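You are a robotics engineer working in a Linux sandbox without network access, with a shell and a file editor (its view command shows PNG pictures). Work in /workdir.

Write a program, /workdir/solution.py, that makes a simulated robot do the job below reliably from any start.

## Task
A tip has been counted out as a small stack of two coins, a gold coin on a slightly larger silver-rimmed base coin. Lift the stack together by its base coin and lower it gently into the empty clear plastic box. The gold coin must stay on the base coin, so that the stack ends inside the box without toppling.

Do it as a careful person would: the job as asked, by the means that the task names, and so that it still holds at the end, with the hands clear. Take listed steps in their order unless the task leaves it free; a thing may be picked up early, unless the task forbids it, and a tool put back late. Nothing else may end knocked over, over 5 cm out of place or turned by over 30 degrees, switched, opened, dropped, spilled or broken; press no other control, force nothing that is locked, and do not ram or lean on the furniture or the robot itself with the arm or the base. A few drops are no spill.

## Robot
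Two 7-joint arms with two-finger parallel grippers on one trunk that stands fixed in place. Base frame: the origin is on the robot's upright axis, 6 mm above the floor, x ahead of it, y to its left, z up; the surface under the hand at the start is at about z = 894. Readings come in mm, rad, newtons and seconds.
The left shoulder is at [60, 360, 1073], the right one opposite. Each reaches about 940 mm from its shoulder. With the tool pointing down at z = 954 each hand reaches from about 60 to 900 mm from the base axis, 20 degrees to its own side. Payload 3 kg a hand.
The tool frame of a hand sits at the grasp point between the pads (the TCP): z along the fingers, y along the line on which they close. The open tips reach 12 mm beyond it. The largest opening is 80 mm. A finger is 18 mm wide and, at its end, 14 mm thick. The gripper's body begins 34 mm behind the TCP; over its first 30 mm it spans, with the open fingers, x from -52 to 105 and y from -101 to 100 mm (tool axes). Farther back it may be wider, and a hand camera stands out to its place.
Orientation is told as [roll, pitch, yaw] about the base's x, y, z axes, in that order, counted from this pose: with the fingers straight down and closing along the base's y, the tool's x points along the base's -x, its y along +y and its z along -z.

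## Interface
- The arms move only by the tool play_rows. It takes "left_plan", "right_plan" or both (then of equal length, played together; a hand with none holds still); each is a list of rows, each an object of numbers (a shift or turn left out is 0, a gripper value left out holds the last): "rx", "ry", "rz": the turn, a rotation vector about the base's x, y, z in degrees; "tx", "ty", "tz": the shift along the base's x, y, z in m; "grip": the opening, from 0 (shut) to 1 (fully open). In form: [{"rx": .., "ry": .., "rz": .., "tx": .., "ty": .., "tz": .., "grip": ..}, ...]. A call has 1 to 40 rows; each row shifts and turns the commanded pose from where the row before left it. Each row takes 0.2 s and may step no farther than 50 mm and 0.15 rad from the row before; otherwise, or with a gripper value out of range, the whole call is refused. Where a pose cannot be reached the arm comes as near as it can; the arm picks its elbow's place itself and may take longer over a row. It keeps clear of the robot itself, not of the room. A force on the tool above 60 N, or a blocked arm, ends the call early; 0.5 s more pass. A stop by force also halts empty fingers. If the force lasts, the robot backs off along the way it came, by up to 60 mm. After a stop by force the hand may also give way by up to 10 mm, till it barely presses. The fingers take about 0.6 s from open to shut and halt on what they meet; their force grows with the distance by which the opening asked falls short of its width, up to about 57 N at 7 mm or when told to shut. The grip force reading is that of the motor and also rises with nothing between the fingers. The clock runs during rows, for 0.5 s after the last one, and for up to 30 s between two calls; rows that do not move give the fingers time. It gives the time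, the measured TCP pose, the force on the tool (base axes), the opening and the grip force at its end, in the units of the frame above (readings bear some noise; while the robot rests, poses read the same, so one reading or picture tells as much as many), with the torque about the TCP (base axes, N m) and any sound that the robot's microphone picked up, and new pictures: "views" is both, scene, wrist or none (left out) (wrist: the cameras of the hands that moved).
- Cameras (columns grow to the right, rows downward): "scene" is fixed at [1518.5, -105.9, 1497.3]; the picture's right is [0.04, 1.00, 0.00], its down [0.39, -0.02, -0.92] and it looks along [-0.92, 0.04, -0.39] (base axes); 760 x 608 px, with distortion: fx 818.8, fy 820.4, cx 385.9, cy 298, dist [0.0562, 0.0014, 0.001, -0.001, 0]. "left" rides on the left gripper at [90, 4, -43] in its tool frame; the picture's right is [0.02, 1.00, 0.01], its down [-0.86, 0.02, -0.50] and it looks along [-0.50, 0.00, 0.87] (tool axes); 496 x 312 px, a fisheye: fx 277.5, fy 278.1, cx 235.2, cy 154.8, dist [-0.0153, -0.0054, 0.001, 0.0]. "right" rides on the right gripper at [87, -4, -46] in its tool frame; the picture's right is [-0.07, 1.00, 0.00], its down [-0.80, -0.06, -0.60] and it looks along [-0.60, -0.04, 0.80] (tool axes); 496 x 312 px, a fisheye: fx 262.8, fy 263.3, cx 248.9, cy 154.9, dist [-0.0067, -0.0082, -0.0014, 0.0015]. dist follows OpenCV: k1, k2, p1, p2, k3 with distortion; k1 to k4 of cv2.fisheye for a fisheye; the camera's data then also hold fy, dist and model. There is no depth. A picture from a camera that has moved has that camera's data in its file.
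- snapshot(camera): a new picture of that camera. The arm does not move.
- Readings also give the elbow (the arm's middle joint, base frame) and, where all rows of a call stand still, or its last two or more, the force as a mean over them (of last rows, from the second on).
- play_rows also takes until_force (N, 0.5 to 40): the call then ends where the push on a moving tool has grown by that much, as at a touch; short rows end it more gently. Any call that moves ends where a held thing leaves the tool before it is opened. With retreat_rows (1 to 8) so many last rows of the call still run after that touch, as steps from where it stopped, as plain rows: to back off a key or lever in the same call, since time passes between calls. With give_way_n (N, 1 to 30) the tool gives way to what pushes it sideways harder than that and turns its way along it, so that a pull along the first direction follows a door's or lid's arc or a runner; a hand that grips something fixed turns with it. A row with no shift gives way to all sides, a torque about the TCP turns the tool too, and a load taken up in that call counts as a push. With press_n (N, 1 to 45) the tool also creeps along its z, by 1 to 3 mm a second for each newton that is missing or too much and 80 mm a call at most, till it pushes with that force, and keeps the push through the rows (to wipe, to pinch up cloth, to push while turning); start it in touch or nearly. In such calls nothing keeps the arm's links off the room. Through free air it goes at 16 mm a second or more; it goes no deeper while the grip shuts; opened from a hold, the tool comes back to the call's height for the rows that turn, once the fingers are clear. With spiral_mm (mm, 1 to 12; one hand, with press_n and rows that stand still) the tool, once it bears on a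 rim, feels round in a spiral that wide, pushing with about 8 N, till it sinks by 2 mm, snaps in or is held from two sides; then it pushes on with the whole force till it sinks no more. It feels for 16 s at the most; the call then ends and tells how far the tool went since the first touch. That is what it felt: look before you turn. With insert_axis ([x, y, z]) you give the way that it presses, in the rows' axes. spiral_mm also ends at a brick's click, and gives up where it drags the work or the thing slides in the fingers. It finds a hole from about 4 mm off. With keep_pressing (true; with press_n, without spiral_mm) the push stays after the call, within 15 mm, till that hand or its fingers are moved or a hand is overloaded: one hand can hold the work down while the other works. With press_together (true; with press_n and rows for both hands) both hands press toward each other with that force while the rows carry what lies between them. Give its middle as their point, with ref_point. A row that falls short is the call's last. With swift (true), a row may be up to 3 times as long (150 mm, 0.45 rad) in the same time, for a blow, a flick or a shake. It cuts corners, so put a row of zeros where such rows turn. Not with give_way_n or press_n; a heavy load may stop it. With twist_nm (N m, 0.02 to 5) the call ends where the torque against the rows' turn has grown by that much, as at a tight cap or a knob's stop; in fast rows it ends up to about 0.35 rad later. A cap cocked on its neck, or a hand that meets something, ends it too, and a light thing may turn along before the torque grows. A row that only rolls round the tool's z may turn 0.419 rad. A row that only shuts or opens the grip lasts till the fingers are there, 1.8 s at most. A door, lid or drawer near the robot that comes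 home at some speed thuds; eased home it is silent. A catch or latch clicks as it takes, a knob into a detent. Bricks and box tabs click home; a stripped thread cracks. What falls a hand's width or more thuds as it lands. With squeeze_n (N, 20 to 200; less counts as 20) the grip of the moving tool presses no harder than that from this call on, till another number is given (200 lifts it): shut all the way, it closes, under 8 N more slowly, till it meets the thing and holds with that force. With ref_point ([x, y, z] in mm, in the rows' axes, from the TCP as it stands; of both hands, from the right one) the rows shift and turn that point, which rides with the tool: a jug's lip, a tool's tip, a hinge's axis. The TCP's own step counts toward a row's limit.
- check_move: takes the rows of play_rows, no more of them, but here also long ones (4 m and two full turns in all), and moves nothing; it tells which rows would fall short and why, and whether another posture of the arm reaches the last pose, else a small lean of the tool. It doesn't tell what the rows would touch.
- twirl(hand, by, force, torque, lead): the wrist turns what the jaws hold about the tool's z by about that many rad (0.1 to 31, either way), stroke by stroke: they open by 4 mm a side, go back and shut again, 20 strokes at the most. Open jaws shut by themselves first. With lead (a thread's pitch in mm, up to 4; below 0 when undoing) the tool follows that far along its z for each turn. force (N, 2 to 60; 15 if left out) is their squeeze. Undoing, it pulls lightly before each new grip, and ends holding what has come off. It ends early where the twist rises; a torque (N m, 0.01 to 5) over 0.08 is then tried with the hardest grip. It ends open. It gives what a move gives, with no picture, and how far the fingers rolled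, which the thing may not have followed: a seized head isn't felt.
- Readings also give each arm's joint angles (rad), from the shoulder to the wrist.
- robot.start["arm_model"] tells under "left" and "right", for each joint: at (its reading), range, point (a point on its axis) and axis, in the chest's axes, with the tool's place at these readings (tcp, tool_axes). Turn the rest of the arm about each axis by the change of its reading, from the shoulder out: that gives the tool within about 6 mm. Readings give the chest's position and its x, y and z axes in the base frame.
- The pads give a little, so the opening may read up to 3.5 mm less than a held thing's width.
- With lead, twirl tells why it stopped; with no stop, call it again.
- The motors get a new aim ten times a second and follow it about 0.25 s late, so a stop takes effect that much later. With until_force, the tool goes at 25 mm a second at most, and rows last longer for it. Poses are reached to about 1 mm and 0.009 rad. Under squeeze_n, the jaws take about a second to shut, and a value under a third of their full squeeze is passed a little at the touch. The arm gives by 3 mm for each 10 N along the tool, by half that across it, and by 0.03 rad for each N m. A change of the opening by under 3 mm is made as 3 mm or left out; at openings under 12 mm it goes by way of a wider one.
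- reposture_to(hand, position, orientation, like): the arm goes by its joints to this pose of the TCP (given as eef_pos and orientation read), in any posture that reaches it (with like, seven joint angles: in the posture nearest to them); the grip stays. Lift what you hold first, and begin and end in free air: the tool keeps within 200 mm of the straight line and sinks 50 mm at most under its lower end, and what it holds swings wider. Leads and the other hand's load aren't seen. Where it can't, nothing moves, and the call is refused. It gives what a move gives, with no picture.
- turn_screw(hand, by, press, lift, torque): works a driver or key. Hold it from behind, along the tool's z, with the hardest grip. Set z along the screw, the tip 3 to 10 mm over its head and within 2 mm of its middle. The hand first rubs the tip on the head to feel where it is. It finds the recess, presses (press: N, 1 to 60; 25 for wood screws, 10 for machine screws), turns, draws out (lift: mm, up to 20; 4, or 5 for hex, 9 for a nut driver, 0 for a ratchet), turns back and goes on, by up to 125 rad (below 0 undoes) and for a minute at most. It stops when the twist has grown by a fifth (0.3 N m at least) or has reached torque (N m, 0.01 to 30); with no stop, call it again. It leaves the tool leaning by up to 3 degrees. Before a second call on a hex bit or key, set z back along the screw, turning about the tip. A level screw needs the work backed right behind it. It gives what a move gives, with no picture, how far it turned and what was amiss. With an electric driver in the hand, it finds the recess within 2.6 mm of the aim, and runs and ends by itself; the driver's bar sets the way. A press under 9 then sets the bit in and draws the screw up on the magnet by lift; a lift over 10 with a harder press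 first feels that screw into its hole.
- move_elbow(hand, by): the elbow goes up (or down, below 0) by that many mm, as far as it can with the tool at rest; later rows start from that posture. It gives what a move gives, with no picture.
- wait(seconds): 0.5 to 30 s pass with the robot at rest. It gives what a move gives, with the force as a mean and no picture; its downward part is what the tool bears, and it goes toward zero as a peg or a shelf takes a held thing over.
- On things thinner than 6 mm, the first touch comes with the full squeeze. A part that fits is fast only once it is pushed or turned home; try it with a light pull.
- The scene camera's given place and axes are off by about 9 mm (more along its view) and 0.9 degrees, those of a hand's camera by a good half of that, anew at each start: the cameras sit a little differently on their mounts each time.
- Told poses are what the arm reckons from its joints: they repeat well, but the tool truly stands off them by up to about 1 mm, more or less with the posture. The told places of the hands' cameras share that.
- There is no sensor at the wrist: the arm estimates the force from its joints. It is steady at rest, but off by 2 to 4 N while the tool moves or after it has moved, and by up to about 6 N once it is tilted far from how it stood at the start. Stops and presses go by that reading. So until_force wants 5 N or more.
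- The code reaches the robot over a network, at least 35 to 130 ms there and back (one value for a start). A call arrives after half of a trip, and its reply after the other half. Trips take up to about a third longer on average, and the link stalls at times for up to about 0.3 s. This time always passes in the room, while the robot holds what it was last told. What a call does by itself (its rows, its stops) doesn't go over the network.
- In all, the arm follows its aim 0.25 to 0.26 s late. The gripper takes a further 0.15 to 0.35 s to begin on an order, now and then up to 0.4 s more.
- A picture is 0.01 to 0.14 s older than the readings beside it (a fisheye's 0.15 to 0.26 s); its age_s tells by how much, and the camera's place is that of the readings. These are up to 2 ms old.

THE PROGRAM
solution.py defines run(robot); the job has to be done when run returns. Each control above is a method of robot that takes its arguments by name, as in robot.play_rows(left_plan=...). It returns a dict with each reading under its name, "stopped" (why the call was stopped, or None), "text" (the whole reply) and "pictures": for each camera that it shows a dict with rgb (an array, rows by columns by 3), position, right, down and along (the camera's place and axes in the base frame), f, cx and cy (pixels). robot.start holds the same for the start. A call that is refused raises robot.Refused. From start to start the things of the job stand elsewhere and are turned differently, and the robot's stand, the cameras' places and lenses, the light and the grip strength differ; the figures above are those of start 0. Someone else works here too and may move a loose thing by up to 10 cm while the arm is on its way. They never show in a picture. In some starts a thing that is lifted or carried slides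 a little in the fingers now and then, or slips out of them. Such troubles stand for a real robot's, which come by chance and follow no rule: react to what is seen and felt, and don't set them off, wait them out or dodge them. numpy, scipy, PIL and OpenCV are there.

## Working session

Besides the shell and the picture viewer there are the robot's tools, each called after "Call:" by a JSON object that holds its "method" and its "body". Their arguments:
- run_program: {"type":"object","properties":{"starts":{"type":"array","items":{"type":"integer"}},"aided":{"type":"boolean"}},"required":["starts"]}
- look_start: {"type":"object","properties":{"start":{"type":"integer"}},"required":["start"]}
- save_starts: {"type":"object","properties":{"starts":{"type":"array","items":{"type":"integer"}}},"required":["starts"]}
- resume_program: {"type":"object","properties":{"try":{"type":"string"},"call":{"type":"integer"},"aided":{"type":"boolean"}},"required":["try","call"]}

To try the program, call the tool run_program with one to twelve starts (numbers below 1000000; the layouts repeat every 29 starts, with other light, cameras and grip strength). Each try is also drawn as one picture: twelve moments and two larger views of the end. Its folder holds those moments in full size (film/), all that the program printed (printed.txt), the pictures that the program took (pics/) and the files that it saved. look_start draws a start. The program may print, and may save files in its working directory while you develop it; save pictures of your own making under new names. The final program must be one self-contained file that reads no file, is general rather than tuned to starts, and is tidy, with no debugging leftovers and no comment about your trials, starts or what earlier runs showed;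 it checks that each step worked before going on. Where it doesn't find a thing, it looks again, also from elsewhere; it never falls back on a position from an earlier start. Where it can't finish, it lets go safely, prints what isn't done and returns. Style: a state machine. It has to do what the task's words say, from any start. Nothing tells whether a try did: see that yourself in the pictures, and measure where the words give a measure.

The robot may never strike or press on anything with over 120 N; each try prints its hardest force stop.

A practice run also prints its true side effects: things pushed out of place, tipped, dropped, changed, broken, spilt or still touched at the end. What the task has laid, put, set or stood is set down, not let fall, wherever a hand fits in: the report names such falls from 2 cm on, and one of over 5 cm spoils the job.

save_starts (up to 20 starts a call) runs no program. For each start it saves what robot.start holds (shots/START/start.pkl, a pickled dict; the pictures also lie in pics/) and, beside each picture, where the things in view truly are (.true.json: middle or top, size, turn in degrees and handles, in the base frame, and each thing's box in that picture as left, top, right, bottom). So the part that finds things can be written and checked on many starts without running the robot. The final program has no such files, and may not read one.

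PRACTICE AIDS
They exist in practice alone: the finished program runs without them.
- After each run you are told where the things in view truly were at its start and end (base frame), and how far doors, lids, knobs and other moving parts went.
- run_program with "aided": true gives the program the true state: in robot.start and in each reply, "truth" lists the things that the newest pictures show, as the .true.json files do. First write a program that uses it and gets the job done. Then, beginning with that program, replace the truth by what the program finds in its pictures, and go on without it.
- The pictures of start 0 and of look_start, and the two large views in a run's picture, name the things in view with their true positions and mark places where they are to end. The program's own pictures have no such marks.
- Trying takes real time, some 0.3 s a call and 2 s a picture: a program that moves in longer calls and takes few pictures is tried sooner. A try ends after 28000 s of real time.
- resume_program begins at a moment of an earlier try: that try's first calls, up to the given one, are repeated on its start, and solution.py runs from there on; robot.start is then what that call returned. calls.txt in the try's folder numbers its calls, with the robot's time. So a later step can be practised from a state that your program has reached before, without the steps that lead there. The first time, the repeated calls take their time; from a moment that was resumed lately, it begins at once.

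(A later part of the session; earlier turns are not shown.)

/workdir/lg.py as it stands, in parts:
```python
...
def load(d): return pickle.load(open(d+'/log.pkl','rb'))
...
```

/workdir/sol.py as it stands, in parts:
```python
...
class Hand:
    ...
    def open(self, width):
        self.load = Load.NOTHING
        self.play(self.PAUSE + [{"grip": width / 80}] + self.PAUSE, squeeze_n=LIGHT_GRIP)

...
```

View /workdir/runs/034_start151/film.png

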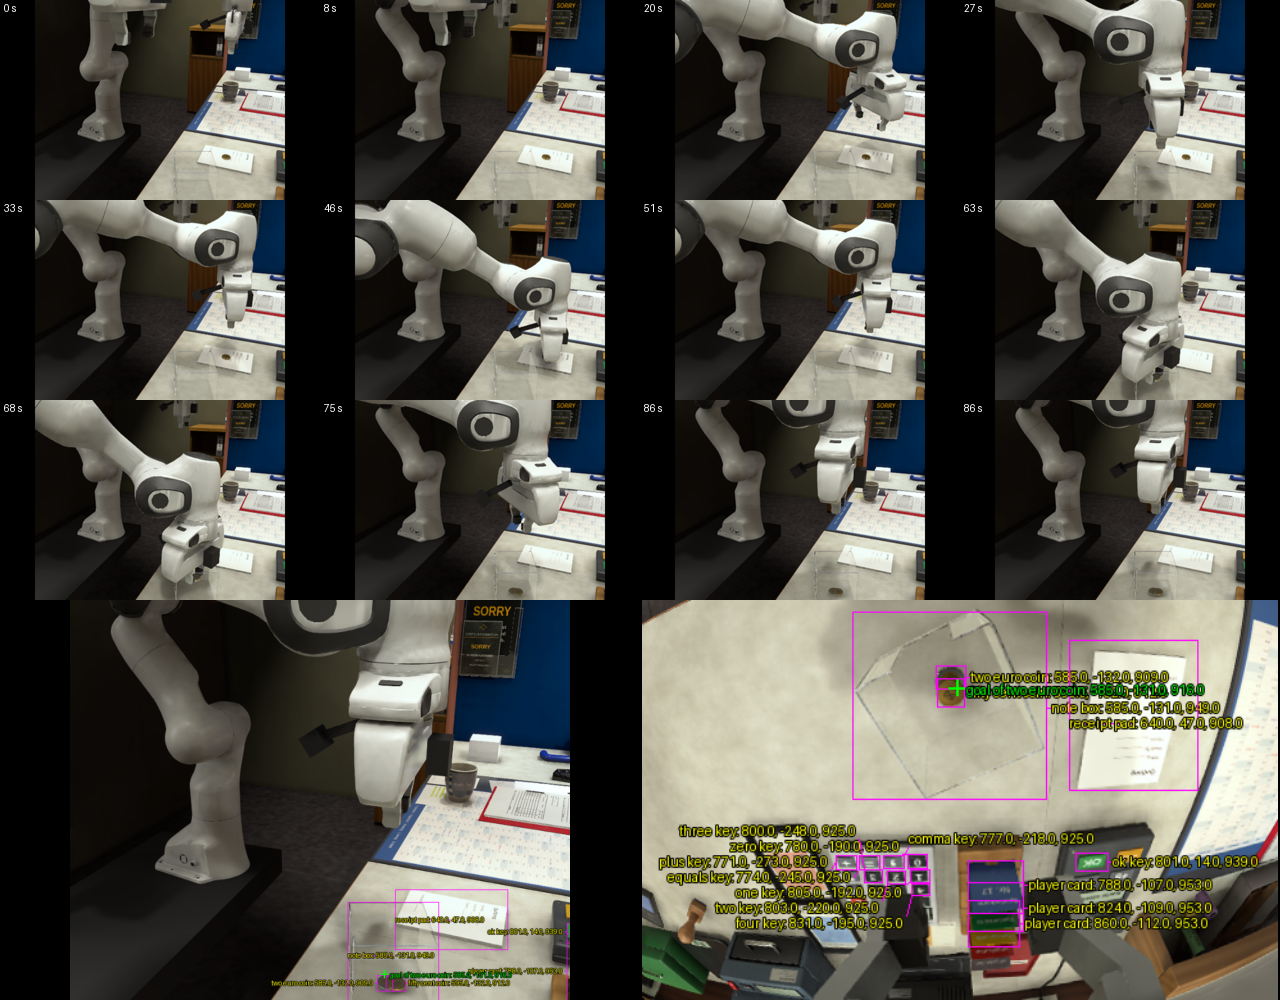

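View /workdir/runs/034_start155/film.png

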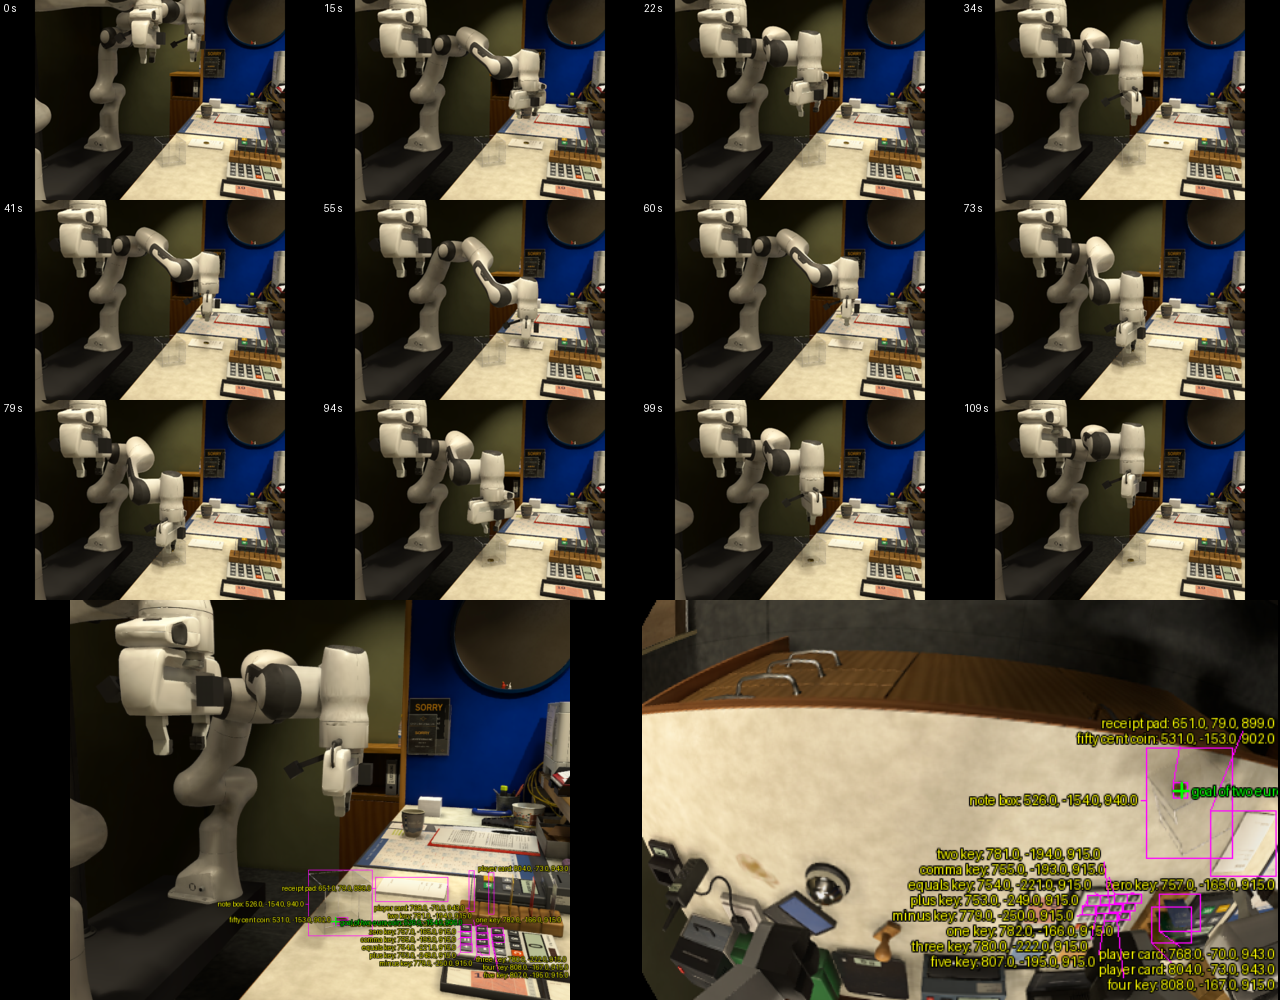

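View /workdir/runs/034_start156/film.png

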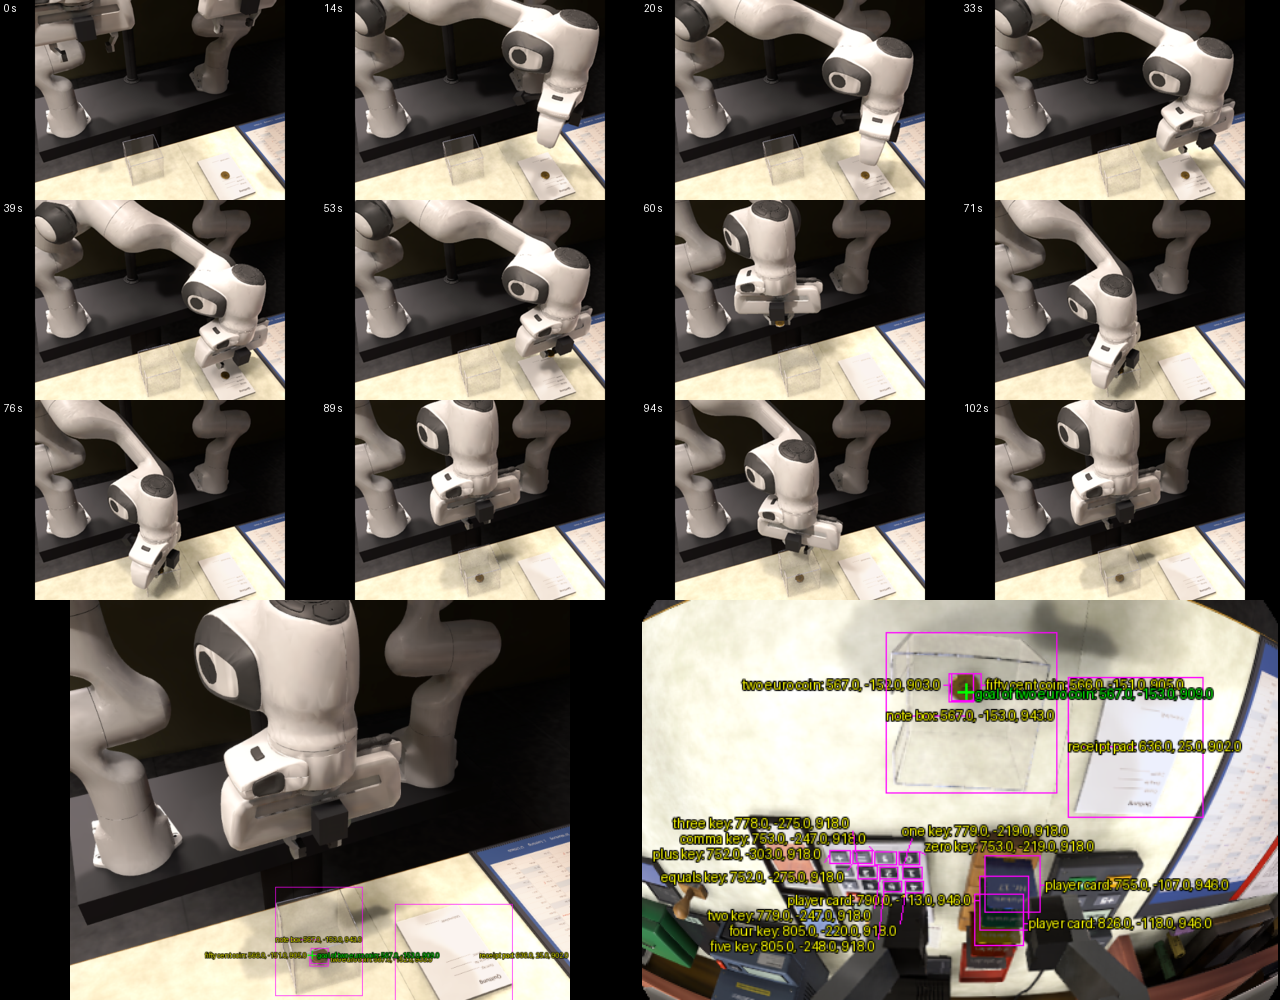

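View /workdir/runs/034_start152/film.png

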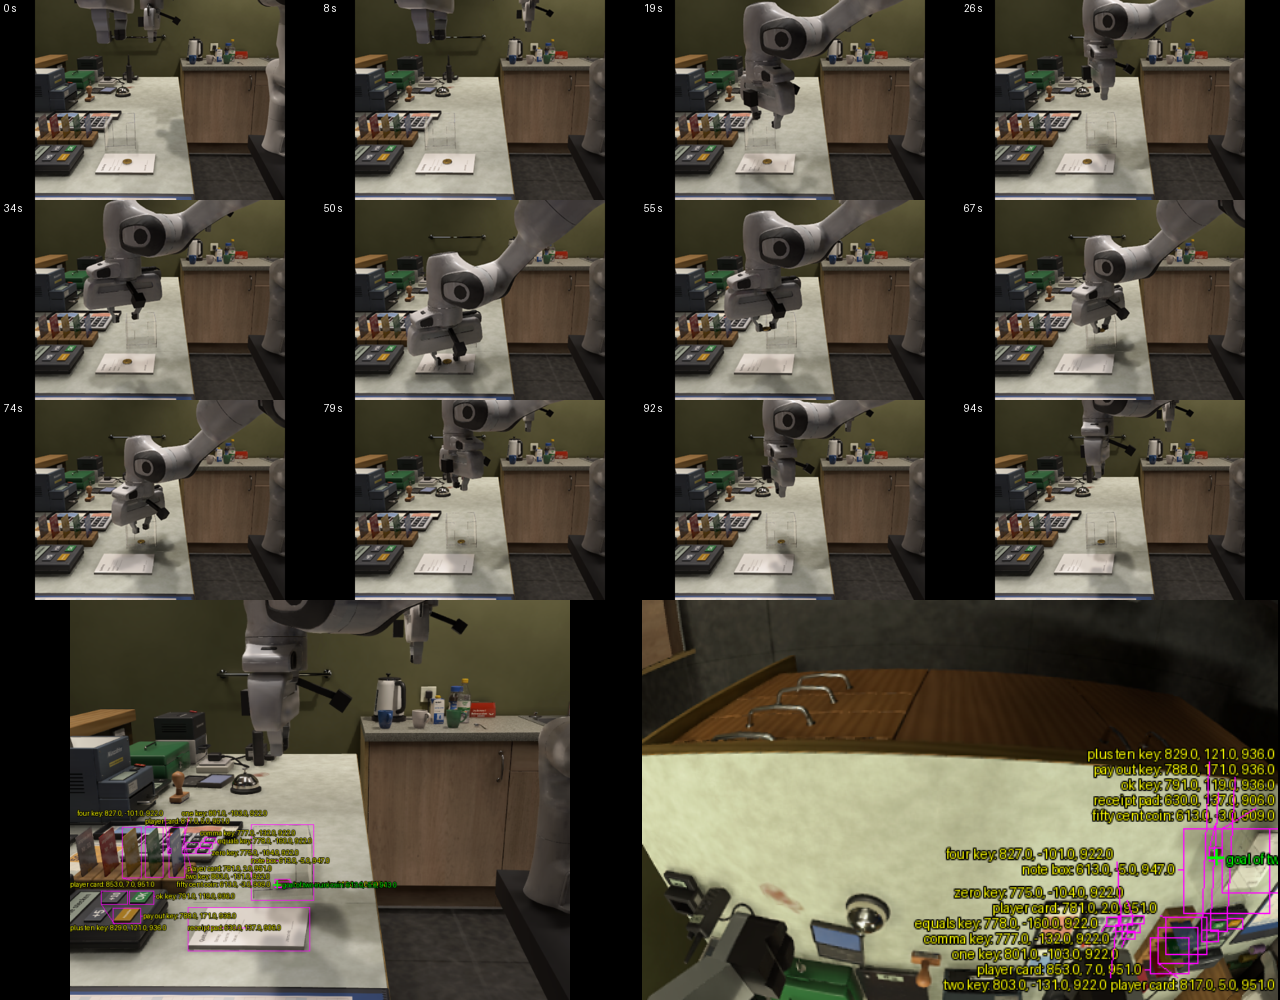

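```bash
cd /workdir && python - <<'E'
import glob,json,os
for d in sorted(glob.glob('runs/034_*')):
    out=[]
    for f in sorted(glob.glob(d+'/pics/*.json')):
        b=os.path.basename(f)
        if b.startswith('000'): continue
        j=json.load(open(f)); p=j.get('position') or j.get('camera',{}).get('position')
        out.append('%s%s:%d'%(b[1:3],b[4],p[2]))
    print(d[-3:],' '.join(out))
E
```

```text
146 03l:1176 04l:1136 05l:1082 07l:1082 08l:1147 10l:1117 16l:1083 18l:1024 21l:987 29l:1063 36l:1180 37l:1142 38l:1086 40l:1086 41l:1086 43l:1151 44l:1121
147 03l:1175 04l:1136 05l:1082 07l:1080 08l:1148 10l:1119 15l:1083 18l:1026 21l:987 29l:1066 45l:1183 47l:1144 48l:1088 50l:1090 51l:1089 53l:1154 54l:1124
148 03l:1172 04l:1133 05l:1078 07l:1078 08l:1135 10l:1105 16l:1070 18l:1007 21l:968 29l:1051 42l:1169 43l:1130 44l:1074 46l:1074 47l:1074 49l:1139 50l:1109
149 03l:1174 04l:1135 05l:1079 07l:1079 08l:1147 10l:1117 15l:1082 18l:1025 21l:986 29l:1064 45l:1182 47l:1141 48l:1086 50l:1151 51l:1122
150 03l:1175 04l:1135 05l:1080 07l:1080 08l:1147 10l:1117 15l:1083 18l:1024 21l:986 29l:1062 36l:1180 37l:1141 39l:1086 40l:1150 42l:1120
151 03r:1174 04r:1135 06r:1080 07r:1079 09r:1144 10r:1114 16r:1078 19r:1019 21r:979 29r:1063 44r:1181 45r:1141 47r:1086 48r:1151 50r:1120
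152 03l:1176 04l:1136 06l:1082 07l:1081 09l:1150 10l:1120 16l:1085 19l:1025 21l:984 29l:1062 43l:1181 44l:1141 46l:1086 47l:1085 49l:1150 50l:1120
153 03r:1173 04r:1133 06r:1078 07r:1078 09r:1139 10r:1111 16r:1075 19r:1015 21r:977 29r:1060 45r:1178 47r:1139 48r:1083 50r:1149 51r:1118
154 03l:1174 04l:1133 06l:1079 07l:1077 09l:1144 10l:1114 16l:1078 19l:1022 21l:981 29l:1063 41l:1181 42l:1140 43l:1086 45l:1086 46l:1150 48l:1121
155 03l:1172 04l:1132 05l:1077 07l:1077 08l:1135 10l:1104 11l:1104 13l:1134 14l:1104 20l:1069 23l:1008 25l:968 33l:1043 54l:1160 55l:1121 56l:1065 58l:1131 59l:1101 61l:1101 62l:1131 63l:1100
156 03r:1175 04r:1135 06r:1081 07r:1080 09r:1140 10r:1112 16r:1076 19r:1016 21r:978 29r:1057 30r:1144 32r:1114 33r:1057 53r:1174 55r:1135 56r:1079 58r:1145 59r:1114
157 03r:1177 04r:1137 06r:1081 07r:1082 09r:1148 10r:1118 16r:1083 19r:1025 21r:984 29r:1067 40r:1184 42r:1144 43r:1089 45r:1089 46r:1154 48r:1124
```

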